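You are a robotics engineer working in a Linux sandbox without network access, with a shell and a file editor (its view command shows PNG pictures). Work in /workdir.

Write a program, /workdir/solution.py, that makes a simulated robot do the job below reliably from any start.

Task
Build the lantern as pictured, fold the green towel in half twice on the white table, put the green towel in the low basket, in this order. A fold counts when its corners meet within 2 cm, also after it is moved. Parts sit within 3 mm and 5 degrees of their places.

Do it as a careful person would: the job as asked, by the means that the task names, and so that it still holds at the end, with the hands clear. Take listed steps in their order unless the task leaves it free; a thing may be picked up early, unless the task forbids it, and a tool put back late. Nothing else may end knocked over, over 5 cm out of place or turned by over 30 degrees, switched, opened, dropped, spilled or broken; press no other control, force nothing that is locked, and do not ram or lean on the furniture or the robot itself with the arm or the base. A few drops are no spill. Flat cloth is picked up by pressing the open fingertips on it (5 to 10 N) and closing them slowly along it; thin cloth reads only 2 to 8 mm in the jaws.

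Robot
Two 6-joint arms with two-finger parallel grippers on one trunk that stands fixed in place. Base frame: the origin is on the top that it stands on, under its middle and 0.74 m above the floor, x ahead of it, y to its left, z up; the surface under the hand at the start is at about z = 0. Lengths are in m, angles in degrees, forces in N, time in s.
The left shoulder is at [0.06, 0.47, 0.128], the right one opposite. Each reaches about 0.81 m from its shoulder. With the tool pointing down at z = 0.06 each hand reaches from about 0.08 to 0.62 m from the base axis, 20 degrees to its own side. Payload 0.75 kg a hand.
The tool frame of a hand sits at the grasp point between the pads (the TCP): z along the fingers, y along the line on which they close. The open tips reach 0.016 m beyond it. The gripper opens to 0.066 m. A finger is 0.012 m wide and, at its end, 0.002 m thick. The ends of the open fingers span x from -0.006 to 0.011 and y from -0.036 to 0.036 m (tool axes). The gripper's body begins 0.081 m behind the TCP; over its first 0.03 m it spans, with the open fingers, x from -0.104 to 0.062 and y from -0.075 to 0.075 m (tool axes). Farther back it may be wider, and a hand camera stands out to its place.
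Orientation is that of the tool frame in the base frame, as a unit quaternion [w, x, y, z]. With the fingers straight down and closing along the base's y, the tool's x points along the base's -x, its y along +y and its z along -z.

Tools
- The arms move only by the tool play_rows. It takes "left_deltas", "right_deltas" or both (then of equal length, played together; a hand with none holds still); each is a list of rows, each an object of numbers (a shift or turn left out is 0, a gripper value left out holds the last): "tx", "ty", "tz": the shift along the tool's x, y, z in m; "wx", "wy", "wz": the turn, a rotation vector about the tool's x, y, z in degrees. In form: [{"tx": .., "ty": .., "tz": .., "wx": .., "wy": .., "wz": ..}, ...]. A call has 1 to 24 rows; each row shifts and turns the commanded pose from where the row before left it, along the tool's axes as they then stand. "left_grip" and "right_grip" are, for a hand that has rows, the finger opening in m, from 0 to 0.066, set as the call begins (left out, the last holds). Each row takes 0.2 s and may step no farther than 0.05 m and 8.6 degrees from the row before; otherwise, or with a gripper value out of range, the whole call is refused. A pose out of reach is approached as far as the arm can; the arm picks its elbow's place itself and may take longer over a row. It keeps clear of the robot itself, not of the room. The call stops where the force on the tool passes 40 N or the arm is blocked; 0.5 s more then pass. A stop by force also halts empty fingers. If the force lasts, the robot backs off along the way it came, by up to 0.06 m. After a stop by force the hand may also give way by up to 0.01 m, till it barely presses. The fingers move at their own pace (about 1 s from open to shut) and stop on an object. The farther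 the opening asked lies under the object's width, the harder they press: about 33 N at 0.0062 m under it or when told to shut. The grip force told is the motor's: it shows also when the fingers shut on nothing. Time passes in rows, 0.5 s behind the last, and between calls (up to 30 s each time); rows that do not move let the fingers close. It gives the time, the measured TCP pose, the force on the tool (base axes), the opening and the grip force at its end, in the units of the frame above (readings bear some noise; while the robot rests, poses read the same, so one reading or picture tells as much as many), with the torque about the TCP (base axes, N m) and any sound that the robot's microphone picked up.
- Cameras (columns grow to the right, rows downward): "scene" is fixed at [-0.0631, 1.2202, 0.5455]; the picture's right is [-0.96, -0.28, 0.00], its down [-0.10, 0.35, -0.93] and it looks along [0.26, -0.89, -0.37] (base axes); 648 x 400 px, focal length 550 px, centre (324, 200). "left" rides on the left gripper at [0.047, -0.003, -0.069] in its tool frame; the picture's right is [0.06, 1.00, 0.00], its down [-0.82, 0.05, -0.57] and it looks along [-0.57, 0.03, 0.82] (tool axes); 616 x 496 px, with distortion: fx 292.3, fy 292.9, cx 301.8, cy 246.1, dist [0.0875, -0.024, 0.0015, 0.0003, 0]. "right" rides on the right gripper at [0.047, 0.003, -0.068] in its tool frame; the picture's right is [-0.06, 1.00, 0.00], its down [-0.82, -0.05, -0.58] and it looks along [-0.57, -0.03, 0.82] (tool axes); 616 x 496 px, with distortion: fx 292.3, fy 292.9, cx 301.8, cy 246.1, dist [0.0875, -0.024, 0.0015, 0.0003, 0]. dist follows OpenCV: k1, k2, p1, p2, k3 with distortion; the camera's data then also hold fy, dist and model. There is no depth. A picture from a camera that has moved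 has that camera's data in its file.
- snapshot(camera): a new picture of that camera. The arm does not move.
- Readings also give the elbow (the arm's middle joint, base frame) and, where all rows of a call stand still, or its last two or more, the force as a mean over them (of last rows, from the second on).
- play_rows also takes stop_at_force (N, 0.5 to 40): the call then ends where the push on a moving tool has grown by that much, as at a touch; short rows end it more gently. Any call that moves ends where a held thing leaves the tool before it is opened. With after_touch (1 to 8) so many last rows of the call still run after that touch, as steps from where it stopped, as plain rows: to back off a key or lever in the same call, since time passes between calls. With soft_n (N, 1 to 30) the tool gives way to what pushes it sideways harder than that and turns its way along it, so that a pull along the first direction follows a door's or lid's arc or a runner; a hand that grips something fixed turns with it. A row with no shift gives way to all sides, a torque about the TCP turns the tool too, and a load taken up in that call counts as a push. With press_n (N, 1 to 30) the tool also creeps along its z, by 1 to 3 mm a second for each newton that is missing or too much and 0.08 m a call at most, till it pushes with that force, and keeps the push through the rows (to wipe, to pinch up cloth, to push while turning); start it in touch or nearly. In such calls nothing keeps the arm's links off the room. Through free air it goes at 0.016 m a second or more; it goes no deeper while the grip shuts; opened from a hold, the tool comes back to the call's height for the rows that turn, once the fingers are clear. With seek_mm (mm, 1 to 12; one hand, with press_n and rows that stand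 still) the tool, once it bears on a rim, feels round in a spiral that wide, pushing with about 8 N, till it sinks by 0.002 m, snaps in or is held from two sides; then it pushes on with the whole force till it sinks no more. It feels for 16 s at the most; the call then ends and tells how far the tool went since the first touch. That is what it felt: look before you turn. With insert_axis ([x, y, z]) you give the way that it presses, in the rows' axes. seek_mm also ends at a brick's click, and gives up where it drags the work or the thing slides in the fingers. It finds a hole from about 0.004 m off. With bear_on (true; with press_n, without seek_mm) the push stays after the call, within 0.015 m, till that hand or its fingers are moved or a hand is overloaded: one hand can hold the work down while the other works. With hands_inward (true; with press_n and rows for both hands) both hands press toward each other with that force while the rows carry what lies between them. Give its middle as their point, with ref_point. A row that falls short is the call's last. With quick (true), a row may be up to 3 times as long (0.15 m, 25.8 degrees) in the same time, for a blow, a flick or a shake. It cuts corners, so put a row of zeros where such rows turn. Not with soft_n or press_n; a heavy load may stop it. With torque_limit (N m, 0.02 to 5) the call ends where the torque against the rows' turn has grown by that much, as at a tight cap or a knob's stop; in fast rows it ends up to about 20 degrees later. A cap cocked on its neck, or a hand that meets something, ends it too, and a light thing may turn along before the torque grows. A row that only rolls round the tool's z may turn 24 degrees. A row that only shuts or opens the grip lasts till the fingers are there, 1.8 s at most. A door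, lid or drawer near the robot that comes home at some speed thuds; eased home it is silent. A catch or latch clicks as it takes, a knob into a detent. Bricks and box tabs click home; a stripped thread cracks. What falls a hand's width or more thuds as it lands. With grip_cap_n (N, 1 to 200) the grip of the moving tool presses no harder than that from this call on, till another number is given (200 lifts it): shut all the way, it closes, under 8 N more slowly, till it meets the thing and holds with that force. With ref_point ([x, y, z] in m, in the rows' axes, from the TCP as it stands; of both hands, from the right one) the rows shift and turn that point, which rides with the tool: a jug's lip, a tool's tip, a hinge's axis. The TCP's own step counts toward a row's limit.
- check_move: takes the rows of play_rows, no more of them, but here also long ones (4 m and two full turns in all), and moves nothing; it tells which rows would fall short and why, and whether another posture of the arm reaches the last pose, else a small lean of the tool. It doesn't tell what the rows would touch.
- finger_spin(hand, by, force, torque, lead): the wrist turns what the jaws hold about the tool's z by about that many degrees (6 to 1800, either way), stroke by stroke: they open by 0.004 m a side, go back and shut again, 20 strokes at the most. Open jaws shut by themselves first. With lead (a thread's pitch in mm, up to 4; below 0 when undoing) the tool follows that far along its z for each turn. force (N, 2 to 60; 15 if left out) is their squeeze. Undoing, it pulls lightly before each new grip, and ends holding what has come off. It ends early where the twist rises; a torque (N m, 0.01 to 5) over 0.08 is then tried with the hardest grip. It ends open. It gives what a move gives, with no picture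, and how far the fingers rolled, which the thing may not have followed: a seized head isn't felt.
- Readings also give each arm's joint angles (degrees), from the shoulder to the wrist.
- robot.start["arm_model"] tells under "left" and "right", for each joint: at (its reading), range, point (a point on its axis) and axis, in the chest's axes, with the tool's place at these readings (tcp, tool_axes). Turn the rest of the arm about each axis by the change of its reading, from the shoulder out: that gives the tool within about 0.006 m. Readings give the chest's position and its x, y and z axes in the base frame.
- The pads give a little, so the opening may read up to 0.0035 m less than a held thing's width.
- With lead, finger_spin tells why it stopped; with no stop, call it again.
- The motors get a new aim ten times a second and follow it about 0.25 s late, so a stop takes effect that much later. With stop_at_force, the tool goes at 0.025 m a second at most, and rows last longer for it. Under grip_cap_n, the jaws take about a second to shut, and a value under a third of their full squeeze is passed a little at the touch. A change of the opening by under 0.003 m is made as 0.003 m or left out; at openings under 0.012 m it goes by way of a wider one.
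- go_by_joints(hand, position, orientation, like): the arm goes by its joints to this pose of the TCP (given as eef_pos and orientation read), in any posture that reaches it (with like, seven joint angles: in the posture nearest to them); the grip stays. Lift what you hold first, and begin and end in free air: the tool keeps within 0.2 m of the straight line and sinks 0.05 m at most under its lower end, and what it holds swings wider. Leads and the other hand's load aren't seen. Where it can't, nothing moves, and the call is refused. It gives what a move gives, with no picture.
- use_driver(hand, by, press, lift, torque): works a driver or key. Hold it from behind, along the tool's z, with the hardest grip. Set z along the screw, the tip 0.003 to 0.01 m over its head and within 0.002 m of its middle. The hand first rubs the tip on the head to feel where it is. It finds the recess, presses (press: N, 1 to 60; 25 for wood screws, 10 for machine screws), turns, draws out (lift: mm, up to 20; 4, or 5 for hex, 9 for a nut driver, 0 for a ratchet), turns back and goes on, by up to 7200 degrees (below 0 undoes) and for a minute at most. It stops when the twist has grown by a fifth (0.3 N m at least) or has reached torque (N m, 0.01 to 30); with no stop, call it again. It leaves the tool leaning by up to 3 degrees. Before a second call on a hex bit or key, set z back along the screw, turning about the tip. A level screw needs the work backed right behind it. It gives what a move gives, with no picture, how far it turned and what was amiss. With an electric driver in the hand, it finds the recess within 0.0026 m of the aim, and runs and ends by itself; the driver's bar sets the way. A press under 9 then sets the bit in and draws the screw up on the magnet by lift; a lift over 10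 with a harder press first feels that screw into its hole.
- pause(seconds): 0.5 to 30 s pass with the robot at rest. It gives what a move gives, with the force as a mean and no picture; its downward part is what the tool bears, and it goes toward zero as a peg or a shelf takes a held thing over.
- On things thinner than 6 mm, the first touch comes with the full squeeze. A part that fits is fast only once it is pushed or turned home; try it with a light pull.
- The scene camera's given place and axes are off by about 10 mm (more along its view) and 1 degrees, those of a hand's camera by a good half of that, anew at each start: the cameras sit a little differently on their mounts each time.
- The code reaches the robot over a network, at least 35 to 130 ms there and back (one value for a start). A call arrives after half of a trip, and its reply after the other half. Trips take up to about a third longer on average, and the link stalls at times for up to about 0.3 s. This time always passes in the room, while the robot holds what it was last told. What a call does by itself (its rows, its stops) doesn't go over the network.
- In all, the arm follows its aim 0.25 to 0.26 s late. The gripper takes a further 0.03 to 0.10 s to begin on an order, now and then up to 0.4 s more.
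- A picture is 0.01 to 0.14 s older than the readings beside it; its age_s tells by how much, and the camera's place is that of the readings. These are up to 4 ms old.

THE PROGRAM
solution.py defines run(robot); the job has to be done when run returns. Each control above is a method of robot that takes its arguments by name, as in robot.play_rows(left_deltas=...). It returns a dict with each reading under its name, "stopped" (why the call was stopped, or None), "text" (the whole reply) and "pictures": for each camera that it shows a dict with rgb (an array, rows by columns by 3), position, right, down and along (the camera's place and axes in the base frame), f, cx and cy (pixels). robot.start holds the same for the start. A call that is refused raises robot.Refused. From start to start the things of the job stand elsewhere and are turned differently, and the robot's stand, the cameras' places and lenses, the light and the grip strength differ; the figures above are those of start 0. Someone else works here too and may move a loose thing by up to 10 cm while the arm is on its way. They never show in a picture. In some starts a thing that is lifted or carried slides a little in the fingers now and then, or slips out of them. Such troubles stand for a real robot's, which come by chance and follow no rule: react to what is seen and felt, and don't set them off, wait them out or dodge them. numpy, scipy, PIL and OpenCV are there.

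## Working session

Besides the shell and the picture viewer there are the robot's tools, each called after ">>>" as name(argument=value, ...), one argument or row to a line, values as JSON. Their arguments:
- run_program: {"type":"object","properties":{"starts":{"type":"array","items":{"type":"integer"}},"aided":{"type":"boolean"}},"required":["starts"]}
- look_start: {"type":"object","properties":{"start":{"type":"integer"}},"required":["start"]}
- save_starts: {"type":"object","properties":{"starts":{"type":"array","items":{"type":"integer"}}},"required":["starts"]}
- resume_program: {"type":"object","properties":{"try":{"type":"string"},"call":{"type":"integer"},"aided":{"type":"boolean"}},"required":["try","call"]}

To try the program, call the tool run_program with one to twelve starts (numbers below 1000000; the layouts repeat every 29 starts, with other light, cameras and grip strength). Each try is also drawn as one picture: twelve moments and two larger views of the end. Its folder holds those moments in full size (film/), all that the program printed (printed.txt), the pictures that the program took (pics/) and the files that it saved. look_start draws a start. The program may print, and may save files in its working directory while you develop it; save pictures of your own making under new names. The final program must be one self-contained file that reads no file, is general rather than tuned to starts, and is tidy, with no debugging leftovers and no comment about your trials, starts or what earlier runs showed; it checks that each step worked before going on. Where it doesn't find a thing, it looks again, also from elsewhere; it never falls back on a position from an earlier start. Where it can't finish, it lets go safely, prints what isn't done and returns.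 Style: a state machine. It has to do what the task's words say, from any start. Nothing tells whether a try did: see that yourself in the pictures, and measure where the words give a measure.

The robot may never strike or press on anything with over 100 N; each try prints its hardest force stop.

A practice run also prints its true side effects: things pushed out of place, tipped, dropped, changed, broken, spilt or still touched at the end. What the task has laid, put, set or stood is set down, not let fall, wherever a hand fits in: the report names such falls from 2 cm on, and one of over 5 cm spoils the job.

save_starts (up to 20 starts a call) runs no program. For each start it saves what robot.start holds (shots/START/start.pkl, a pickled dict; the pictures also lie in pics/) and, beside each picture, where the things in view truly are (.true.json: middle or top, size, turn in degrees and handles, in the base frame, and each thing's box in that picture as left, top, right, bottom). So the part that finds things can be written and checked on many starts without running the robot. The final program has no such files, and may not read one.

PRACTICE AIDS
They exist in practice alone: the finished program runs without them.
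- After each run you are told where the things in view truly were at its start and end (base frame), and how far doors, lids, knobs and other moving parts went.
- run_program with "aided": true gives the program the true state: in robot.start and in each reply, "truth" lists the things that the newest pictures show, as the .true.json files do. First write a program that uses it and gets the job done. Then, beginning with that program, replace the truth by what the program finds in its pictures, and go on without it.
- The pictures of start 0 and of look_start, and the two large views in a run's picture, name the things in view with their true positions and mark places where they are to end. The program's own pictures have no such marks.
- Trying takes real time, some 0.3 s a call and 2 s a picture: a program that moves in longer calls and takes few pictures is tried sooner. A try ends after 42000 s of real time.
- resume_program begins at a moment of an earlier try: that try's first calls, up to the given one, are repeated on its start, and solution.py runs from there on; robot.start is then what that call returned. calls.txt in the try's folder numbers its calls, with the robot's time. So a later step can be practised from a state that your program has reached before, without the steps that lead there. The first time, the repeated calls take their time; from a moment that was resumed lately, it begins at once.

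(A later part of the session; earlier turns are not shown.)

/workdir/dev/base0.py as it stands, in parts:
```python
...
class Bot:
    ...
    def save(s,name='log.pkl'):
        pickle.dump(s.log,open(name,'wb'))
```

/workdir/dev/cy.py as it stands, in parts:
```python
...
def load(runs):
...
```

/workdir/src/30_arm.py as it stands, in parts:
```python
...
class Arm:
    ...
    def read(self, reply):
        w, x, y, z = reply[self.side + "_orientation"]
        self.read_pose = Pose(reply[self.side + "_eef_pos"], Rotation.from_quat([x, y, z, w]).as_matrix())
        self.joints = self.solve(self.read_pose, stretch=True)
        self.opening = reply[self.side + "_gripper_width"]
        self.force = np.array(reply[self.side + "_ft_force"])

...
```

```bash
cd /workdir && cat src/30_arm.py src/90_job.py dev/hooks.py dev/note.py
```

```text
# ---------------------------------------------------------------- arms

UPPER_ARM, FOREARM, HAND = np.array([0.05955, 0.0, 0.3]), 0.3, 0.1998
JOINT_LIMITS = np.array([[-172, -100, 22, -100, 12, -170], [172, 67, 174, 100, 122, 170]])
ELBOW_LIMIT = -0.575                                       # there may be a wall on the right
FRICTION = np.array([0.17, 0.17, 0.4, 0.2, 0.22, 0.15])    # how far each joint trails its command, degrees
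SHOULDER_FRICTION, SHOULDER_SAG = 1.1, 2.45                # more of it, and sag, for each metre of reach
STILL = dict.fromkeys(("tx", "ty", "tz", "wx", "wy", "wz"), 0.0)
OPEN = 0.066
TIPS = np.array([0.0025, 0.0, 0.016])                      # between the fingertips, tool frame


def tips_at(point, R):
    return Pose(point - R @ TIPS, R)


class Arm:
    """One arm: its kinematics, its calibration and its moves. Poses are true poses unless named otherwise."""

    def __init__(self, rig, side):
        self.rig, self.side = rig, side
        start = rig.robot.start
        self.shoulder = np.add(start["arm_model"][side]["point"][1], start["chest position"])
        self.errors = np.zeros(12)         # joint offsets; shift and turn of the hand on the wrist (mm, degrees)
        self.tint = np.ones(3)             # the white table as this hand's camera shows it
        self.read(start)
        picture = start["pictures"][side]
        axes = Rotation.from_matrix(np.c_[picture["right"], picture["down"], picture["along"]]).as_matrix()
        self.mount = self.read_pose.inverse() * Pose(picture["position"], axes)
        self.restart()

    def read(self, reply):
        w, x, y, z = reply[self.side + "_orientation"]
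        self.read_pose = Pose(reply[self.side + "_eef_pos"], Rotation.from_quat([x, y, z, w]).as_matrix())
        self.joints = self.solve(self.read_pose, stretch=True)
        self.opening = reply[self.side + "_gripper_width"]
        self.force = np.array(reply[self.side + "_ft_force"])

    def chain(self, joints):
        upper = about_z(joints[0]) @ about_y(joints[1])
        fore = upper @ about_y(joints[2])
        R = fore @ about_z(joints[3]) @ about_y(joints[4]) @ about_z(joints[5])
        return Pose(self.shoulder + upper @ UPPER_ARM + fore[:, 2] * FOREARM + R[:, 2] * HAND, R)

    def solve(self, pose, stretch=False):
        """Joint angles, elbow up, for a pose as the arm reads it; None beyond its reach."""
        wrist = pose.p - pose.R[:, 2] * HAND - self.shoulder
        upper, skew = length(UPPER_ARM), np.arctan2(UPPER_ARM[0], UPPER_ARM[2])
        cosine = (wrist @ wrist - upper ** 2 - FOREARM ** 2) / (2 * upper * FOREARM)
        if abs(cosine) > 1 and not stretch:
            return None
        bend = np.arccos(np.clip(cosine, -1, 1))
        lift = (np.arctan2(length(wrist[:2]), wrist[2]) - skew
                - np.arctan2(FOREARM * np.sin(bend), upper + FOREARM * np.cos(bend)))
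        waist, lift, elbow = heading(wrist), np.degrees(lift), np.degrees(bend + skew)
        M = (about_z(waist) @ about_y(lift + elbow)).T @ pose.R
        return np.array([waist, lift, elbow, heading(M[:, 2]), np.degrees(np.arccos(np.clip(M[2, 2], -1, 1))),
                         heading([-M[2, 0], M[2, 1]])])

    def true_pose(self, joints, errors=None):
        errors = self.errors if errors is None else errors
        return self.chain(joints + errors[:6]) * Pose.of(errors[6:])

    def joints_for(self, pose, margin=0.0):
        """The readings at which the hand truly has this pose; None where it cannot."""
        joints = self.solve(pose * Pose.of(self.errors[6:]).inverse())
        if joints is None:
            return None
        joints = joints - self.errors[:6]
        elbow = self.shoulder + about_z(joints[0]) @ about_y(joints[1]) @ UPPER_ARM
        free = (JOINT_LIMITS[0] + margin < joints).all() and (joints < JOINT_LIMITS[1] - margin).all() and elbow[1] > ELBOW_LIMIT
        return joints if free else None

    def reaches(self, *poses):
        return all(self.joints_for(pose) is not None for pose in poses)

    @property
    def pose(self):
        return self.true_pose(self.joints)

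    @property
    def tips(self):
        return self.pose.outward(TIPS)

    @property
    def target(self):
        return self.true_pose(self.aim)

    def bearing(self, point):
        return heading(np.asarray(point)[:2] - self.shoulder[:2])

    def needs(self, pose):
        joints = self.joints_for(pose)
        if joints is None:
            raise Trouble(f"the {self.side} hand cannot reach {pose.p.round(3)}")
        return joints

    def swing(self, pose, pace=1.0, start=None):
        """Joint angles, row by row, of an arc about the shoulder to this pose."""
        start, goal = self.aim if start is None else start, self.needs(pose)
        first, last = (self.chain(np.r_[0, q[1:]]).p - self.shoulder for q in (start, goal))
        travel = length(last - first) + np.radians(abs(goal[0] - start[0])) * max(first[0], last[0])
        turn = np.abs(goal - start)
        spin = abs(goal[0] - start[0] - goal[5] + start[5]) + turn[3] + abs((goal - start)[[1, 2, 4]].sum())
        count = int(max(travel / 0.04, spin / 7.5, turn.max() / 12) / pace) + 1
        path = []
        for share in np.linspace(0, 1, count + 1)[1:-1]:
            joints = start + (goal - start) * share
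            place = self.shoulder + about_z(joints[0]) @ (first + (last - first) * share)
            path.append(self.solve(Pose(place, self.chain(joints).R), stretch=True))
        return path + [goal]

    def line(self, *poses, step=0.02, start=None):
        """Joint angles, row by row, of straight lines through these poses."""
        start, path = start or self.target, []
        for pose in poses:
            count = int(max(length(pose.p - start.p) / step, length(turn_of(start.R.T @ pose.R)) / 7.5)) + 1
            path += [self.needs(start.toward(pose, (i + 1) / count)) for i in range(count)]
            start = pose
        return path

    def rows_to(self, joints):
        """Rows to these joint angles; the command leads each joint by its friction."""
        reach = length((self.chain(joints).p - self.shoulder)[:2])
        friction = FRICTION + np.eye(6)[1] * SHOULDER_FRICTION * reach
        self.lead = np.clip(self.lead + 8 * (joints - self.aim), -friction, friction)
        self.aim = joints
        start, goal = self.command, self.chain(joints + self.lead - np.eye(6)[1] * SHOULDER_SAG * (reach - 0.24))
        whole = start.inverse() * goal
        count = int(max(length(whole.p) / 0.049, length(turn_of(whole.R)) / 8.5)) + 1
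        rows = []
        for i in range(count):
            pose = start.toward(goal, (i + 1) / count)
            step = self.command.inverse() * pose
            shift, turn = step.p.round(4), turn_of(step.R).round(2)       # as finely as the robot takes them
            rows.append(dict(zip(STILL, map(float, np.r_[shift, turn]))))
            self.command = self.command * Pose(shift, turned(turn))
        return rows

    def restart(self):
        """After a stop the robot's command starts afresh from where the hand is."""
        self.command, self.aim, self.lead, self.trust = self.read_pose, self.joints, np.zeros(6), 1.0

    def follow_press(self):
        """A call with a set push moves the command along the fingers, to somewhat beyond the touch."""
        along = self.read_pose.R[:, 2]
        self.command = self.command.shifted(along * ((self.read_pose.p - self.chain(self.aim).p) @ along + 0.01))
        self.aim, self.trust = self.joints, 1.0

    def learn(self):
        """A hand that has come to rest off its aim in free air tells where the command really is."""
        aim = self.chain(self.aim)
        self.command = aim.toward(self.read_pose, self.trust) * aim.inverse() * self.command
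        self.trust = max(0.5, self.trust * 0.7)

    def play(self, path, grip=None, **options):
        return self.rig.play({self: path}, {self: grip}, **options)

    def go(self, pose, grip=None, pace=1.0):
        return self.play(self.swing(pose, pace), grip)

    def move(self, *poses, step=0.02, **options):
        return self.play(self.line(*poses, step=step), **options)

    def hold_still(self, rows, grip=None, **options):
        return self.play([None] * rows, grip, free=False, **options)

    def above(self, pose, height):
        """The pose with the fingertips raised to this height, drawn in where the reach ends."""
        lifted = pose.shifted(UP * max(0.0, height - pose.outward(TIPS)[2]))
        for inward in np.arange(0, 0.2, 0.01) if lifted.p[2] > pose.p[2] else []:
            drawn_in = lifted.shifted(-direction(self.bearing(pose.p)) * inward)
            if self.reaches(drawn_in) and self.needs(drawn_in)[2] > 32:
                return drawn_in
        return pose

    def rise(self, height):
        """Rows that bring the fingertips up to this height."""
        start = self.target
        top = self.above(start, height)
        return self.line(top, step=0.03) if top.p[2] > start.p[2] + 0.005 else []

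    def travel(self, pose, height, grip=None):
        """Goes to a pose with the fingertips at least this high on the way."""
        above = self.above(pose, height)
        path = self.rise(height)
        path += self.swing(above, start=path[-1] if path else None)
        if above.p[2] > pose.p[2]:
            path += self.line(pose, step=0.025, start=above)
        return self.play(path, grip)

    def ease_down(self, pose, drop):
        """Rows that come straight down onto a pose; each joint ends from the same side every time."""
        top, start = pose.shifted(UP * drop), self.target
        path = self.line(start.shifted(UP * max(0.0, top.p[2] - start.p[2])), top, step=0.008)
        side = np.where(self.needs(pose) - path[-1] < -0.02, -1, 1)
        return path + [path[-1] - side * [0.3, 0, 0, 0.5, 0, 0], path[-1], path[-1]] + self.line(pose, step=0.002, start=top)

    def look(self):
        return View(self.rig.robot.snapshot(camera=self.side)["pictures"][self.side], self)

    def get_to_know_camera(self, views):
        self.mount = find_mount(views, self.mount)
        self.tint = np.median([view.white / view.white[1] for view in views], axis=0)

    def viewpoint(self, place, spot, twist=0.0):
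        """The hand at `place` with `spot` in the part of the picture that the fingers leave free."""
        sight = spot - place - UP * 0.06
        lean = np.degrees(np.arctan2(length(sight[:2]) + 0.04, -sight[2])) - 24
        return Pose(place, turned(unit(sight) * twist) @ hand_axes(heading(sight), lean))


class Rig:
    """Both arms and the calls that move them."""

    def __init__(self, robot):
        self.robot = robot
        self.left, self.right = Arm(self, "left"), Arm(self, "right")

    def play(self, paths, grips, free=True, **options):
        """Plays paths of joint angles together; None is a row that stands still."""
        todo = {arm: list(path) for arm, path in paths.items()}
        while any(todo.values()):
            rows = {arm: [] for arm in todo}
            while any(todo.values()) and max(map(len, rows.values())) < 21:
                for arm, path in todo.items():
                    joints = path.pop(0) if path else None
                    rows[arm] += [STILL] if joints is None else arm.rows_to(joints)
                for some in rows.values():
                    some += [STILL] * (max(map(len, rows.values())) - len(some))
            call = {arm.side + "_deltas": some for arm, some in rows.items()}
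            call.update({arm.side + "_grip": float(np.clip(grip, 0, OPEN)) for arm, grip in grips.items() if grip is not None})
            reply = self.robot.play_rows(**call, **options)
            self.left.read(reply)
            self.right.read(reply)
            cut_short = reply["stopped"] or any("out of reach" in key for key in reply)
            for arm in todo:
                if cut_short:
                    arm.restart()
                elif "press_n" in options:
                    arm.follow_press()
                elif free and not any(todo.values()):
                    arm.learn()
            if reply["stopped"] and "stop_at_force" not in options:
                raise (Slip if "left the tool" in reply["stopped"] else Trouble)(reply["stopped"].split(";")[0])
            if cut_short:
                break
        return reply


# ---------------------------------------------------------------- the job

class Job:
    """The state machine. Each state does one step and names the next; trouble leads to its fallback state."""

    FALLBACK = {"survey": "survey", "place_foot": "put_back", "pick_part": "put_back", "stand_part_up": "put_back",
                "fit_part": "put_back", "check_part": "put_back", "put_back": "put_back", "find_basket": "find_basket",
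                "even_on_table": "pick_up_towel", "check_basket": "finish", "even_in_basket": "finish"}
    PATIENCE = 10                          # setbacks allowed for one part or one fold
    TOLERANCE = {1: 0.021, 2: 0.045}       # how far apart the corners of each fold may seem to lie
    TUGS = 4                               # at the uppermost layer, in one place

    def __init__(self, robot):
        self.rig = Rig(robot)
        self.lantern, self.towel = Lantern(self.rig), None
        self.state, self.setbacks, self.attempts = "survey", 0, 0
        self.parts = list(PARTS)           # still to be put in place
        self.carried = False               # whether the part in turn has been over the lantern
        self.good_folds, self.tugs, self.in_basket = 0, 0, False

    def step(self):
        try:
            self.state = getattr(self, self.state)()
        except (Trouble, self.rig.robot.Refused) as trouble:
            print(f"{self.state}: {trouble}")
            note("TROUBLE", trouble)
            self.setbacks += 4 if self.state == "survey" else 1
            if self.state == "finish":
                self.state = None
            else:
                self.state = self.FALLBACK.get(self.state, "let_go") if self.setbacks <= self.PATIENCE else "finish"

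    def park(self, arm, bearing, reach=0.24):
        arm.travel(Pose(at_height(arm.shoulder + direction(bearing) * reach, 0.24), hand_axes(bearing)), 0.2, OPEN)

    def survey(self):
        self.park(self.rig.right, 40)
        self.lantern.survey()
        self.park(self.rig.left, 0)
        self.lantern.calibrate_other_arm(self.rig.right)
        self.park(self.rig.right, 40)
        return "place_foot"

    def next_part(self):
        self.parts.pop(0)
        self.setbacks, self.carried = 0, False
        return "pick_part" if self.parts else "find_basket"

    def place_foot(self):
        site = self.lantern.site()
        if length((site - self.lantern.places[FOOT])[:2]) > 0.01:
            self.lantern.pick(FOOT)
            self.lantern.set_down(FOOT, site)
            if not self.lantern.find_foot(self.rig.left.look(), 0.006):
                raise Trouble("the foot does not stand where it was set down")
        return self.next_part()

    def pick_part(self):
        self.lantern.pick(self.parts[0])
        return "stand_part_up" if is_lying(Pose(R=self.lantern.tilt)) else "fit_part"

    def stand_part_up(self):
        self.lantern.set_down(self.parts[0], self.lantern.stood_at)
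        return "pick_part"

    def fit_part(self):
        self.carried = True
        self.lantern.fit(self.parts[0])
        return "check_part"

    def check_part(self):
        self.carried = False
        if not self.lantern.is_seated(self.parts[0]):
            raise Trouble(f"the {self.parts[0].name} does not sit in its place")
        self.lantern.accept(self.parts[0])
        return self.next_part()

    def put_back(self):
        fallen = self.lantern.part_lost or self.carried and not self.lantern.is_holding()
        self.lantern.put_back(self.parts[0])
        self.carried, self.lantern.part_lost = fallen, False
        if self.lantern.foot_lost:
            self.lantern.look_for(FOOT)
        if self.parts[0] is FOOT:
            return "place_foot"
        return "check_part" if fallen else "pick_part"

    def find_basket(self):
        self.towel = self.towel or Towel(self.rig, self.lantern.places[FOOT])
        self.towel.find_basket()
        return "look_at_towel"

    def look_at_towel(self):
        towel = self.towel
        towel.look_over()
        if self.good_folds == 2 and towel.hands.basket.overstep(towel.spread.middle[None]) < 0:
            return "check_basket"
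        self.good_folds, self.tugs = min(self.good_folds, towel.folds), 0
        if towel.folds > self.good_folds:
            return "check_fold"
        if towel.folds == 0 and towel.flaps():
            return "open_flap"
        return "slide_towel" if towel.out_of_place() else ("fold_once", "fold_twice", "even_on_table")[towel.folds]

    def attempt(self, action):
        """Does something to the towel, unless that has been tried too often."""
        self.attempts += 1
        if self.attempts > self.PATIENCE:
            self.setbacks = self.PATIENCE
            raise Trouble("the towel does not do as it should")
        action()

    def open_flap(self):
        self.attempt(self.towel.open_flap)
        return "look_at_towel"

    def slide_towel(self):
        self.attempt(self.towel.slide)
        return "look_at_towel"

    def fold_once(self):
        self.attempt(self.towel.fold_once)
        return "look_at_towel"

    def fold_twice(self):
        self.attempt(self.towel.fold_twice)
        return "look_at_towel"

    def check_fold(self):
        if self.towel.misfit() > self.TOLERANCE[self.towel.folds]:
            print("check_fold: the corners do not meet")
            return "open_fold"
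        self.good_folds, self.setbacks, self.attempts = self.towel.folds, 0, 0
        return "slide_towel" if self.towel.out_of_place() else ("fold_twice", "even_on_table")[self.good_folds - 1]

    def open_fold(self):
        self.attempt(self.towel.open_fold)
        return "look_at_towel"

    def even_on_table(self):
        self.tugs += 1
        return "even_on_table" if self.towel.even_up(0.0) and self.tugs < self.TUGS else "pick_up_towel"

    def pick_up_towel(self):
        self.attempt(self.towel.pick_up)
        return "lay_in_basket"

    def lay_in_basket(self):
        self.towel.lay_in()
        return "check_basket"

    def check_basket(self):
        self.in_basket, self.tugs = self.towel.lies_in_basket(), 0
        return "even_in_basket" if self.in_basket else "finish"

    def even_in_basket(self):
        self.tugs += 1
        return "even_in_basket" if self.towel.even_up(Basket.FLOOR) and self.tugs < self.TUGS else "finish"

    def let_go(self):
        self.towel.hands.let_go()
        return "find_basket" if self.good_folds == 2 else "look_at_towel"

    def finish(self):
        """Frees both hands, takes them out of the way and tells what is left undone."""
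        undone = [f"the lantern's {shape.name} is not in its place" for shape in self.parts]
        undone += ["the towel is not folded twice"] * (self.good_folds < 2) + ["the towel is not in the basket"] * (not self.in_basket)
        print("Not done: " + "; ".join(undone) if undone else "Done.")
        if self.towel:
            self.towel.hands.let_go()
        elif self.lantern.held is not None:
            self.lantern.put_back(self.parts[0])
        self.park(self.rig.left, -20)
        self.park(self.rig.right, 20)


def run(robot):
    job = Job(robot)
    while job.state:
        job.step()

import io
class Counted:
    def __init__(s,r,n): s.r=r; s.n=n; s.start=r.start; s.Refused=r.Refused
    def __getattr__(s,k):
        f=getattr(s.r,k)
        def g(**kw):
            s.n+=1; out=f(**kw)
            if out.get('stopped'): note('STOPPED',s.n,out['stopped'])
            return out
        return g
class Pick(pickle.Pickler):
    def persistent_id(s,o):
        if isinstance(o,Counted): return ('robot',)
        if isinstance(o,Shape): return ('shape',o.name)
        if isinstance(o,View): return ('none',)
        if isinstance(o,type) and globals().get(o.__name__) is o: return ('class',o.__name__)
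class Unpick(pickle.Unpickler):
    def persistent_load(s,p):
        return {'robot':lambda:s.robot,'shape':lambda:globals()[p[1].upper()],'none':lambda:None,'class':lambda:globals()[p[1]]}[p[0]]()
LAST=[]; BAIL=2; MEND=False; RESUME=None; UNTIL=None; PATCH=lambda job:None
def tr(job,tag):
    if not job.rig.robot.start.get('truth'): return
    r=job.rig.robot.r.snapshot(camera='scene'); job.rig.robot.n+=1
    t=[x for x in r.get('truth') or [] if x['name']=='green towel']
    if not t: return
    t=t[0]; c=np.array(t['own_corners']); LAST[:]=[c]; f=lambda c:' '.join('%d,%d,%d'%tuple(np.round(p*1e3)) for p in c)
    note('TRUTH',f(c),'| rel',' '.join('%d,%d'%tuple(np.round((p-c[2])[:2]*1e3)) for p in c[[0,1,3]]),'| out',f(np.array(t['corners'])),'top %d open %.2f'%(t['top_z']*1e3,t['lies_open']))
def tints(job,run):
    import glob
    fs=sorted(glob.glob('/workdir/runs/%s*/v0*.pkl'%run))[:30]; ds=[pickle.load(open(f,'rb')) for f in fs]
    for a in (job.rig.left,job.rig.right):
        vs=[View(d['pic'],a) for d in [d for d in ds if d['side']==a.side][:10]]; a.tint=np.median([v.white/v.white[1] for v in vs],axis=0)
def run(robot):
    if RESUME:
        import glob
        u=Unpick(open(glob.glob('/workdir/runs/%s*/ck%03d.pkl'%RESUME)[0],'rb')); u.robot=robot=Counted(robot,RESUME[1]); job=u.load()
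    else:
        robot=Counted(robot,0); job=Job(robot)
    job.attempts=getattr(job,'attempts',0); job.good_folds=getattr(job,'good_folds',job.towel.folds if job.towel else 0); job.in_basket=False; PATCH(job); t0=time.time()
    while job.state and job.state!=UNTIL:
        Pick(open('ck%03d.pkl'%robot.n,'wb')).dump(job); note('==',job.state,'call',robot.n,'real',int(time.time()-t0))
        st=job.state; job.step()
        if job.towel and (job.setbacks>=BAIL or job.state=='open_fold' and not MEND) or job.setbacks>=BAIL+3: break
        if st in ('open_flap','slide_towel','fold_once','fold_twice','pick_up_towel','lay_in_basket','let_go','open_fold','even_on_table','even_in_basket') : tr(job,st)
    Pick(open('ck%03d.pkl'%robot.n,'wb')).dump(job); note('== end',job.state,'call',robot.n,'real',int(time.time()-t0))
def resume_from(table):
    global RESUME
    RESUME=table[START]
R76={130:('076_start130',351),131:('076_start131',298),132:('076_start132',313),133:('076_start133',326),134:('076_start134',380),136:('076_start136',431),137:('076_start137',323)}
Lantern.tilt=np.eye(3); Lantern.part_lost=False; Lantern.stood_at=None

import time, pickle, os
np.set_printoptions(precision=1,suppress=True,linewidth=200)
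START=int(os.getcwd().split('start')[-1]) if 'start' in os.getcwd() else -1
LOG=[]
def note(*a):
    print(*['[%.2f %.2f]'%(x.match,x.extent) if isinstance(x,Sighting) else '%.1f'%x if isinstance(x,float) else x for x in a],file=open('notes.txt','a'))
_look=Arm.look
def look(self):
    r=self.rig.robot.snapshot(camera=self.side); p=r['pictures'][self.side]
    LOG.append(dict(side=self.side,pic=p,joints=self.joints,opening=self.opening,errors=self.errors.copy(),mount=(self.mount.p,self.mount.R),truth=r.get('truth')))
    pickle.dump(LOG[-1],open('v%03d.pkl'%(len(LOG)-1),'wb')); note('#',len(LOG)-1)
    return View(p,self)
Arm.look=look
```

```bash
cd /workdir && grep -n -i -E "band|trouble" runs/151_start275/notes.txt | head -80; ls runs/151_start275 | head; ls runs | tail -30
```

```text
106:pick band -38.6 -10 [308.7 342.3  -0.4] [0.83 0.83]
108:pick band -38.6 -10 [308.9 342.1  -0.6] [0.84 0.84]
110:TROUBLE the fingers have missed the band
114:pick band -35.3 -10 [320.8 332.5  -0.5] [0.88 0.88]
116:pick band -35.3 -10 [321.  332.   -0.6] [0.86 0.86]
118:TROUBLE the fingers have missed the band
122:pick band -32.3 -10 [332.4 323.2  -0.6] [0.90 0.90]
124:pick band -32.3 -10 [332.4 323.2  -0.6] [0.87 0.87]
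126:TROUBLE the fingers have missed the band
130:pick band -28.8 -10 [344.8 315.3  -0.8] [0.88 0.88]
132:pick band -28.8 -10 [344.9 315.2  -0.5] [0.85 0.85]
134:TROUBLE the fingers have missed the band
138:pick band -24.9 -10 [358.4 309.9  -0.8] [0.90 0.90]
140:pick band -24.9 -10 [358.5 309.5  -0.7] [0.86 0.85]
142:TROUBLE the fingers have missed the band
146:pick band -31.2 -10 [367.9 305.6  -0.4] [0.90 0.90]
148:pick band -31.2 -10 [367.5 305.3  -0.8] [0.83 0.82]
150:TROUBLE the fingers have missed the band
154:pick band -27.6 -10 [379.5 297.5  -0.7] [0.91 0.91]
156:pick band -27.6 -10 [379.5 297.5  -0.9] [0.87 0.87]
158:TROUBLE the fingers have missed the band
162:pick band -23.8 -10 [392.2 291.7  -0.9] [0.91 0.91]
164:pick band -23.8 -10 [392.6 291.6  -0.9] [0.87 0.87]
166:TROUBLE the fingers have missed the band
170:pick band -30.1 -10 [401.8 288.3  -1.1] [0.84 0.84]
172:pick band -30.1 -10 [401.8 288.1  -1. ] [0.87 0.87]
174:TROUBLE the fingers have missed the band
calls.txt
ck000.pkl
ck060.pkl
ck075.pkl
ck086.pkl
ck096.pkl
ck097.pkl
ck107.pkl
ck117.pkl
ck118.pkl
133_start255
134_start257
135_start264
136_start253
137_start255
138_start257
139_start264
140_start263
141_start255
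142_start259
143_start263
144_start263
145_start263
146_start263
147_start248
148_start259
149_start256
150_start255
151_start266
151_start267
151_start268
151_start269
151_start270
151_start271
151_start272
151_start273
151_start274
151_start275
151_start276
151_start277
```

```bash
cd /workdir && sed -n 100,180p runs/151_start275/notes.txt; cat dev/exp_band.py dev/p_band.py dev/v.py; cat src/10_geometry.py
```

```text
== check_part call 139 real 255
# 49
foot [389.7 439.3   0.6] [1.00 0.57]
after [ 0.9  0.  -0.8] 0.2 [0.95 0.77]
== pick_part call 140 real 256
# 50
pick band -38.6 -10 [308.7 342.3  -0.4] [0.83 0.83]
# 51
pick band -38.6 -10 [308.9 342.1  -0.6] [0.84 0.84]
gripped 61.4 [ 1.3 -1.7 -0.1] [-1.3  0.6  0.3]
TROUBLE the fingers have missed the band
== put_back call 146 real 264
== pick_part call 149 real 269
# 52
pick band -35.3 -10 [320.8 332.5  -0.5] [0.88 0.88]
# 53
pick band -35.3 -10 [321.  332.   -0.6] [0.86 0.86]
gripped 61.6 [ 1.3 -1.9  0.9] [-0.2  0.8  3.9]
TROUBLE the fingers have missed the band
== put_back call 156 real 279
== pick_part call 159 real 282
# 54
pick band -32.3 -10 [332.4 323.2  -0.6] [0.90 0.90]
# 55
pick band -32.3 -10 [332.4 323.2  -0.6] [0.87 0.87]
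gripped 61.4 [ 1.5 -1.3 -0.7] [-0.7  0.5  0.8]
TROUBLE the fingers have missed the band
== put_back call 166 real 293
== pick_part call 169 real 297
# 56
pick band -28.8 -10 [344.8 315.3  -0.8] [0.88 0.88]
# 57
pick band -28.8 -10 [344.9 315.2  -0.5] [0.85 0.85]
gripped 61.2 [1.5 0.9 0.9] [-3.4  2.4 -0.1]
TROUBLE the fingers have missed the band
== put_back call 175 real 306
== pick_part call 178 real 310
# 58
pick band -24.9 -10 [358.4 309.9  -0.8] [0.90 0.90]
# 59
pick band -24.9 -10 [358.5 309.5  -0.7] [0.86 0.85]
gripped 64.2 [ 1.2 -0.6  0.8] [-1.8  1.3  1.6]
TROUBLE the fingers have missed the band
== put_back call 187 real 324
== pick_part call 190 real 328
# 60
pick band -31.2 -10 [367.9 305.6  -0.4] [0.90 0.90]
# 61
pick band -31.2 -10 [367.5 305.3  -0.8] [0.83 0.82]
gripped 61.2 [ 0.1 -1.   0.3] [-4.2  1.2 -0.2]
TROUBLE the fingers have missed the band
== put_back call 198 real 340
== pick_part call 201 real 344
# 62
pick band -27.6 -10 [379.5 297.5  -0.7] [0.91 0.91]
# 63
pick band -27.6 -10 [379.5 297.5  -0.9] [0.87 0.87]
gripped 61.9 [ 1.9 -0.1  0. ] [-1.6  1.6 -0.6]
TROUBLE the fingers have missed the band
== put_back call 208 real 354
== pick_part call 211 real 358
# 64
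pick band -23.8 -10 [392.2 291.7  -0.9] [0.91 0.91]
# 65
pick band -23.8 -10 [392.6 291.6  -0.9] [0.87 0.87]
gripped 64.2 [1.5 0.  0.7] [-1.9  1.7  1.4]
TROUBLE the fingers have missed the band
== put_back call 217 real 367
== pick_part call 220 real 371
# 66
pick band -30.1 -10 [401.8 288.3  -1.1] [0.84 0.84]
# 67
pick band -30.1 -10 [401.8 288.1  -1. ] [0.87 0.87]
gripped 61.4 [0.2 0.5 0.6] [-2.7  1.8  1.2]
TROUBLE the fingers have missed the band
== end put_back call 226 real 380
RESUME=('023',124)
def PATCH(job):
    lan=job.lantern; arm=lan.arm; place=lan.places[BAND]; home=np.array([0.36,0.26,0]); moved=False; k=0; robot=job.rig.robot
    for lean,ahead,cap,cmd in [(0,12,12,61.5),(0,12,200,59),(10,12,12,61.5),(-10,12,12,61.5),(20,12,12,61.5)]:
      for rep in range(8 if lean==0 else 6):
        k+=1; yaw=arm.bearing(place)+(k*37%50-25)
        g=lambda p:lan.gripping(BAND,p+direction(yaw)*0.019,yaw,lean)
        d=direction(yaw)*MM
        arm.travel(g(place+UP*0.02-19*d)*Pose([0.012,0,-0.04]),0.08,OPEN)
        v=arm.look(); f=sight(v,BAND,Pose(place),{},0.02,least=0.5) or (spot_parts(v,[BAND],0.012)+[None])[0]
        if not f: print('lost'); job.state=None; return
        place=f.pose.p
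        arm.play(arm.ease_down(g(place+UP*0.017-24*d),0.005))
        arm.move(g(place-24*d),g(place-ahead*d),step=0.003,free=False); true=((place-arm.tips)@d/MM/MM,arm.tips[2]/MM)
        arm.hold_still(5,grip=cmd*MM,grip_cap_n=cap); w=[arm.opening]; held=None
        if w[0]>0.0635:
            arm.move(arm.target.shifted(UP*0.02),step=0.005); w.append(arm.opening)
            t=arm.target; arm.move(t.shifted(UP*0.03),t,t.shifted(30*d),t,t.shifted(UP*0.03),t,step=0.03); w.append(arm.opening)
            arm.hold_still(24); arm.hold_still(24); w.append(arm.opening)
            v=arm.look(); f=sight(v,BAND,Pose(at_height(arm.tips,0.02)+19*d),{},0.008,lean=3,least=0.4)
            if f: held=(f.pose.p-arm.tips)@about_z(yaw); tilt=f.pose.tilt()
            place=at_height(arm.tips,0)+19*d
            if w[-1]>0.063:
                to=home if length(place-home)>0.03 else place
                arm.travel(g(to+UP*0.01-19*d),0.1 if not moved else 0.03); moved=True; w.append(arm.opening); arm.move(g(to-UP*0.001-19*d),step=0.003,free=False); place=to
        else: place=at_height(arm.tips,0)+24*d
        print(lean,cap,np.array(true),np.array(w)*1e3,held is not None and (held*1e3,round(tilt,1)),end=' ')
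        for j in range(6):
            arm.hold_still(2,grip=OPEN)
            if arm.opening>0.0657: break
        else:
            j='spin'; r=robot.finger_spin(hand='left',by=6,force=2); arm.read(r); arm.restart()
        print('rel',j); arm.move(arm.target.shifted(-10*d),arm.target.shifted(-10*d+UP*0.04),step=0.008)
    job.state=None
_acc=Lantern.accept
def accept(self,shape):
    _acc(self,shape)
    if shape is GLASS: note('noband',self.is_seated(BAND))
Lantern.accept=accept
import sys; sys.path.insert(0,'/workdir/dev')
from lib import *
def loadv(run,i,rig=None):
    run=glob.glob(f'/workdir/runs/{run}*')[0]; d=pickle.load(open(f'{run}/v{i:03d}.pkl','rb'))
    rig=rig or Rig(FakeRobot(int(run.split('start')[1]))); a=getattr(rig,d['side'])
    a.errors=d['errors']; a.mount=Pose(*d['mount']); a.joints=d['joints']; a.opening=d['opening']
    v=View(d['pic'],a); v.truth=d.get('truth'); return v
def whole(v,label='',k=0.75):
    im=cv2.resize(cv2.rotate(rgb8(v),cv2.ROTATE_180),None,fx=k,fy=k,interpolation=cv2.INTER_AREA); cv2.putText(im,str(label),(4,16),0,0.55,(0,255,255),1); return im
if __name__=='__main__':
    tiles([whole(loadv(sys.argv[1],int(i)),i,float(sys.argv[3])) for i in sys.argv[4:]],int(sys.argv[2]))
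"""Builds the candle lantern, folds the green towel twice and lays it in the low basket.

Both arms read their own place a few degrees wrong, so each one first calibrates itself
from what its hand camera sees. A state machine (class Job) then does the steps in order
and checks each of them by eye or by touch before it goes on.
"""
import cv2
import numpy as np
from scipy.optimize import least_squares
from scipy.spatial.transform import Rotation

MM = 0.001
UP = np.array([0.0, 0.0, 1.0])


class Trouble(Exception):
    """A step has not worked; the state machine decides what follows."""


class Slip(Trouble):
    """What the fingers held has left them."""


# ---------------------------------------------------------------- geometry

def unit(v):
    return v / np.maximum(np.linalg.norm(v, axis=-1, keepdims=True), 1e-12)


def length(v):
    return float(np.linalg.norm(v))


def at_height(xy, z):
    return np.array([xy[0], xy[1], z])


def heading(v):
    return float(np.degrees(np.arctan2(v[1], v[0])))


def direction(degrees):
    return np.array([np.cos(np.radians(degrees)), np.sin(np.radians(degrees)), 0.0])


def wrapped(degrees):
    return (degrees + 180) % 360 - 180


def about_y(degrees):
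    c, s = np.cos(np.radians(degrees)), np.sin(np.radians(degrees))
    return np.array([[c, 0, s], [0, 1, 0], [-s, 0, c]])


def about_z(degrees):
    c, s = np.cos(np.radians(degrees)), np.sin(np.radians(degrees))
    return np.array([[c, -s, 0], [s, c, 0], [0, 0, 1]])


def turned(vector):
    """Rotation matrix of a rotation vector in degrees."""
    return cv2.Rodrigues(np.radians(np.asarray(vector, float)))[0]


def turn_of(R):
    """Rotation vector in degrees of a rotation matrix."""
    return np.degrees(Rotation.from_matrix(R).as_rotvec())


def tipped(axis):
    """The least rotation that takes the upright to this axis."""
    return turned(direction(heading(axis) + 90) * np.degrees(np.arctan2(length(axis[:2]), axis[2])))


def hand_axes(yaw, lean=0.0):
    """Fingers down, the camera looking toward `yaw`, the tips leaning that way by `lean`."""
    return about_z(yaw) @ about_y(180 - lean)


class Pose:
    def __init__(self, p=(0, 0, 0), R=None):
        self.p = np.array(p, float)
        self.R = np.eye(3) if R is None else R

    @staticmethod
    def of(vector):
        """From a shift in mm and a rotation vector in degrees."""
        return Pose(np.asarray(vector[:3]) * MM, turned(vector[3:]))

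    def __mul__(self, other):
        return Pose(self.p + self.R @ other.p, self.R @ other.R)

    def inverse(self):
        return Pose(-self.p @ self.R, self.R.T)

    def outward(self, points):
        return points @ self.R.T + self.p

    def inward(self, points):
        return (points - self.p) @ self.R

    def shifted(self, shift):
        return Pose(self.p + shift, self.R)

    def toward(self, other, share):
        return Pose(self.p + (other.p - self.p) * share, self.R @ turned(turn_of(self.R.T @ other.R) * share))

    def tilt(self):
        return float(np.degrees(np.arccos(np.clip(self.R[2, 2], -1, 1))))
```

```bash
cd /workdir && for d in runs/1[0-5]*_start*; do if grep -q "pick band" $d/notes.txt 2>/dev/null; then echo -n "$(basename $d): "; awk '/^pick band/{y=$3; l=$4; p=1} /^gripped/{if(p){printf "%s/%s:%s ", y,l,$2}; p=0} /^pick [^b]/{p=0}' $d/notes.txt; echo; fi; done
```

```text
102_start197: -20.8/-10:64.6 
102_start198: -11.9/-10:64.4 
102_start199: -38.7/-10:64.3 
102_start200: 2.3/-10:64.4 
102_start201: -72.1/-10:65.0 
102_start202: -34.4/-10:65.0 
102_start203: -88.7/-10:64.2 -35.8/-10:64.2 -23.0/-10:64.2 -19.6/-10:65.0 
102_start204: -29.8/-10:65.0 
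102_start206: -26.8/-10:65.1 
102_start207: -87.6/-10:62.9 -83.8/-10:64.8 
102_start208: -78.4/-10:61.9 -173.1/-10:64.8 
103_start205: -22.8/-10:63.7 -19.1/-10:64.3 
104_start191: -70.8/-10:65.0 
106_start209: -89.7/-10:65.0 
106_start210: -23.8/-10:65.1 
106_start211: -14.1/0:65.1 
106_start212: -50.2/-10:65.1 
106_start213: -143.7/-20:64.0 -150.3/-20:65.0 
106_start214: -7.2/-10:63.7 -3.8/-10:65.1 
106_start215: -116.3/-10:62.2 -23.3/-10:64.7 
106_start216: -24.0/-10:64.4 
106_start217: -50.2/-10:65.0 
106_start221: 4.8/-5:64.8 
106_start222: 34.4/-10:65.1 
106_start229: -0.3/-10:65.2 
115_start230: -68.7/-10:65.0 
115_start232: -86.0/-10:65.1 
115_start233: -30.1/-10:65.3 
115_start234: -23.9/-10:61.4 -20.3/-10:63.7 -26.6/-10:63.7 -22.9/-10:61.1 -39.3/-10:64.6 
115_start235: -26.7/-10:64.8 
115_start236: -87.9/-10:63.7 -84.2/-10:64.5 
115_start237: -44.6/-10:63.6 -91.2/-10:65.2 
115_start238: -89.9/-10:63.7 -27.1/-10:64.0 -24.2/-10:64.8 
115_start239: -20.4/-10:65.3 
115_start242: -148.9/-20:65.1 
115_start251: 30.8/-10:65.1 28.2/-10:65.1 
120_start240: -55.3/-10:65.0 
120_start243: -7.1/-10:62.8 -3.8/-10:65.1 
120_start244: -96.3/-15:64.0 -103.4/-10:64.0 -40.7/-10:62.8 -37.6/-10:64.0 -74.6/-10:64.0 -51.6/-10:64.4 
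120_start245: -21.5/-10:63.5 -17.9/-10:61.0 -24.2/-10:65.0 
120_start246: -34.8/-10:64.0 -31.3/-10:65.1 
120_start247: -31.8/-10:64.1 -28.5/-10:65.0 
120_start248: -31.6/-10:64.6 
120_start249: -41.6/-10:65.1 
120_start250: 4.7/0:65.3 
120_start252: -18.2/-10:65.0 
120_start258: 2.2/-10:65.3 
126_start253: -30.1/-10:62.9 -26.5/-10:64.6 
126_start254: -22.0/-10:63.6 -18.5/-10:65.5 
126_start255: -20.5/-10:64.7 
126_start256: -12.1/-10:65.1 
126_start257: -34.8/-10:65.0 
126_start259: -72.4/-10:65.1 -75.4/-10:64.6 
126_start260: -34.2/-10:65.0 
126_start261: -89.3/-10:62.9 -28.3/-10:65.1 
126_start262: -29.8/-10:65.0 
126_start263: -23.9/-10:63.2 -20.2/-10:64.0 -26.6/-10:63.2 -22.9/-10:64.4 
126_start264: -26.8/-10:64.8 
126_start265: -91.5/-10:64.5 
151_start266: -48.0/-10:64.3 
151_start267: 6.3/-10:65.1 
151_start268: -23.5/-10:65.1 
151_start269: -21.3/-10:62.8 -17.6/-10:65.0 
151_start270: -43.3/-10:61.9 -40.1/-10:64.8 
151_start272: -4.5/-10:63.4 -1.0/-10:64.7 -7.3/-10:64.6 
151_start273: -96.2/-10:64.0 -93.2/-10:64.0 -40.5/-10:61.4 -37.6/-10:64.0 -54.4/-10:65.1 
151_start274: -24.0/-10:64.5 
151_start275: -38.6/-10:61.4 -35.3/-10:61.6 -32.3/-10:61.4 -28.8/-10:61.2 -24.9/-10:64.2 -31.2/-10:61.2 -27.6/-10:61.9 -23.8/-10:64.2 -30.1/-10:61.4 
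151_start276: -21.7/-10:65.3 
151_start277: -37.8/-10:64.8 
```

```bash
cd /workdir && python3 - <<'E'
import pickle
d=pickle.load(open('runs/151_start275/v051.pkl','rb'))
for t in d['truth'] or []:
    if 'band' in t['name'] or 'glass' in t['name']: print(t)
for i in range(50,68):
    d=pickle.load(open('runs/151_start275/v%03d.pkl'%i,'rb'))
    t=[t for t in d['truth'] or [] if 'band' in t['name']]
    print(i,[ {k:v for k,v in x.items() if k in('center','centre','middle','turn','yaw','turn_deg','yaw_deg','tilt')} for x in t])
E
cat dev/lib.py | head -40; sed -n 138,150p runs/151_start275/calls.txt | cut -c1-260
```

```text
{'name': 'lantern glass', 'centre': [0.399, 0.438, 0.059], 'size': [0.062, 0.062, 0.07], 'yaw': 61.0, 'tilt': 0, 'foot_top_z': [0.024, 0.094]}
{'name': 'lantern band', 'centre': [0.316, 0.342, 0.008], 'size': [0.07, 0.07, 0.016], 'yaw': 150.0, 'tilt': 0, 'foot_top_z': [0.0, 0.016]}
50 [{'centre': [0.316, 0.342, 0.008], 'yaw': 150.0, 'tilt': 0}]
51 [{'centre': [0.316, 0.342, 0.008], 'yaw': 150.0, 'tilt': 0}]
52 [{'centre': [0.328, 0.332, 0.008], 'yaw': 153.0, 'tilt': 0}]
53 [{'centre': [0.328, 0.332, 0.008], 'yaw': 153.0, 'tilt': 0}]
54 [{'centre': [0.339, 0.323, 0.008], 'yaw': 155.0, 'tilt': 0}]
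55 [{'centre': [0.339, 0.323, 0.008], 'yaw': 155.0, 'tilt': 0}]
56 [{'centre': [0.352, 0.315, 0.008], 'yaw': 158.0, 'tilt': 0}]
57 [{'centre': [0.352, 0.315, 0.008], 'yaw': 158.0, 'tilt': 0}]
58 [{'centre': [0.365, 0.309, 0.008], 'yaw': 162.0, 'tilt': 0}]
59 [{'centre': [0.365, 0.309, 0.008], 'yaw': 162.0, 'tilt': 0}]
60 [{'centre': [0.374, 0.305, 0.008], 'yaw': 159.0, 'tilt': 0}]
61 [{'centre': [0.374, 0.305, 0.008], 'yaw': 159.0, 'tilt': 0}]
62 [{'centre': [0.386, 0.297, 0.008], 'yaw': 160.0, 'tilt': 0}]
63 [{'centre': [0.386, 0.297, 0.008], 'yaw': 160.0, 'tilt': 0}]
64 [{'centre': [0.399, 0.291, 0.008], 'yaw': 163.0, 'tilt': 0}]
65 [{'centre': [0.399, 0.291, 0.008], 'yaw': 163.0, 'tilt': 0}]
66 [{'centre': [0.408, 0.287, 0.008], 'yaw': 160.0, 'tilt': 0}]
67 [{'centre': [0.408, 0.287, 0.008], 'yaw': 160.0, 'tilt': 0}]
"""Loads src/* as a module-like namespace for offline work."""
import glob,pickle,sys,numpy as np
for _f in sorted(glob.glob('/workdir/src/*.py')):
    exec(compile(open(_f).read(),_f,'exec'),globals())
np.set_printoptions(precision=2,suppress=True,linewidth=200)
class FakeRobot:
    def __init__(s,n): s.start=pickle.load(open(f'/workdir/shots/{n%29}/start.pkl','rb'))
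def rgb8(v,gain=0.8): return np.ascontiguousarray((np.clip(v.light*gain,0,1)**(1/2.2)*255).astype(np.uint8)[...,::-1])
def overlay(v,items,others=None,zoom=3,size=None):
    """items: [(shape,pose)] -> rotated crop round the first"""
    im=cv2.resize(rgb8(v),None,fx=zoom,fy=zoom,interpolation=cv2.INTER_CUBIC); box=None
    for sh,p in items:
        o=Outline(v,sh,p,{k:q for k,q in (others or {}).items() if k is not sh}); ok=v.shows(o.pixels)
        for q,k in zip(o.pixels,ok): cv2.circle(im,tuple(np.int32((q+0.5)*zoom*8-4)),8,(0,255,0) if k else (255,0,0),-1,cv2.LINE_AA,3)
        if box is None: box=(o.pixels.min(0)+o.pixels.max(0))/2; half=size or max(60,int(np.ptp(o.pixels,axis=0).max()*0.65))
    c=cv2.getRectSubPix(im,(2*half*zoom,2*half*zoom),tuple(map(float,box*zoom)))
    return cv2.resize(cv2.rotate(c,cv2.ROTATE_180),(400,400),interpolation=cv2.INTER_AREA)
def tiles(ims,cols=4,name='/workdir/out/m.png'):
    ims=list(ims); ims+=[np.zeros_like(ims[0])]*(-len(ims)%cols)
    cv2.imwrite(name,np.vstack([np.hstack(ims[i:i+cols]) for i in range(0,len(ims),cols)]))
138 233.1 s play_rows
139 236.1 s play_rows
140 236.2 s snapshot
141 239.1 s play_rows
142 239.2 s snapshot
143 242.4 s play_rows
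144 242.5 s snapshot
145 245.3 s play_rows
146 246.9 s play_rows
147 247.7 s play_rows
148 249.1 s play_rows
149 252.7 s play_rows
150 254.8 s play_rows
```

```bash
cd /workdir && sed -n '/== pick_part call 121/,$p' runs/151_start271/notes.txt | head -60; python3 dev/v.py 151_start271 3 0.6 59 60 61
```

```text
== pick_part call 121 real 221
# 44
# 45
TROUBLE the band has been moved
== put_back call 127 real 232
== pick_part call 130 real 236
# 46
# 47
TROUBLE the band has been moved
== put_back call 136 real 246
== pick_part call 139 real 249
# 48
# 49
TROUBLE the band has been moved
== put_back call 145 real 258
== pick_part call 148 real 261
# 50
# 51
TROUBLE the band has been moved
== put_back call 154 real 271
== pick_part call 157 real 274
# 52
# 53
TROUBLE the band has been moved
== put_back call 163 real 284
== pick_part call 166 real 287
# 54
# 55
TROUBLE the band has been moved
== put_back call 172 real 297
== pick_part call 175 real 300
# 56
# 57
TROUBLE the band has been moved
== put_back call 181 real 310
== pick_part call 184 real 313
# 58
# 59
TROUBLE the band has been moved
== put_back call 190 real 325
== pick_part call 193 real 328
# 60
# 61
TROUBLE the band has been moved
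== end put_back call 199 real 338
```

View /workdir/out/m.png

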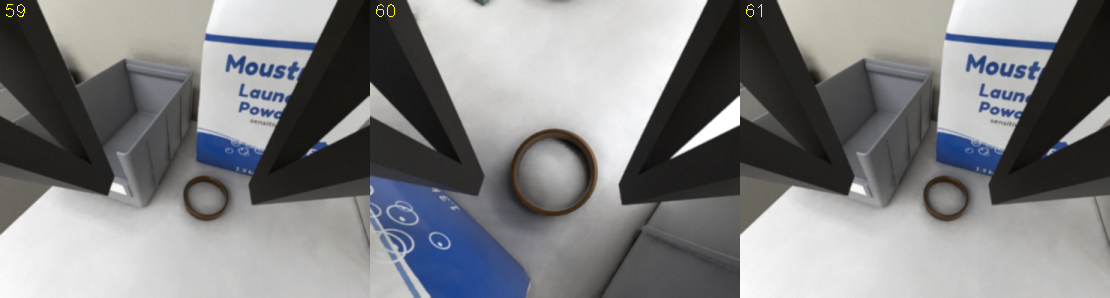

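```bash
cd /workdir && cat > dev/phase.py <<'E'
import glob,pickle,re,numpy as np
rows=[]
for d in sorted(glob.glob('runs/*_start*')):
    try: L=open(d+'/notes.txt').read().split('\n')
    except: continue
    if int(d.split('/')[1][:3])<60: continue
    v=None;cur=None
    for l in L:
        if l.startswith('# '): v=int(l.split()[1])
        if l.startswith('pick band'): cur=(v,float(l.split()[2]),float(l.split()[3]))
        elif l.startswith('pick '): cur=None
        if l.startswith('gripped') and cur:
            try: t=[t for t in pickle.load(open(d+'/v%03d.pkl'%cur[0],'rb'))['truth'] or [] if 'band' in t['name']]
            except Exception as e: t=[]
            if t: rows.append(((t[0]['yaw']-cur[1])%360,float(l.split()[1]),cur[2],int(d.split('start')[1])))
            cur=None
r=np.array(rows); print(len(r))
ok=(r[:,1]>64.25)*1.0; ok-=ok.mean()
for n in (8,10,12,14,16,18,20,24,28,32,36,40,48): print(n,round(abs((ok*np.exp(1j*np.radians(r[:,0])*n)).sum())/np.sqrt((ok**2).sum()),2),end='; ')
np.save('out/phase.npy',r)
E
python3 dev/phase.py
```

```text
219
8 0.35; 10 0.83; 12 1.2; 14 1.62; 16 6.42; 18 1.89; 20 1.81; 24 0.69; 28 1.24; 32 2.09; 36 1.95; 40 0.41; 48 0.34; 
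```

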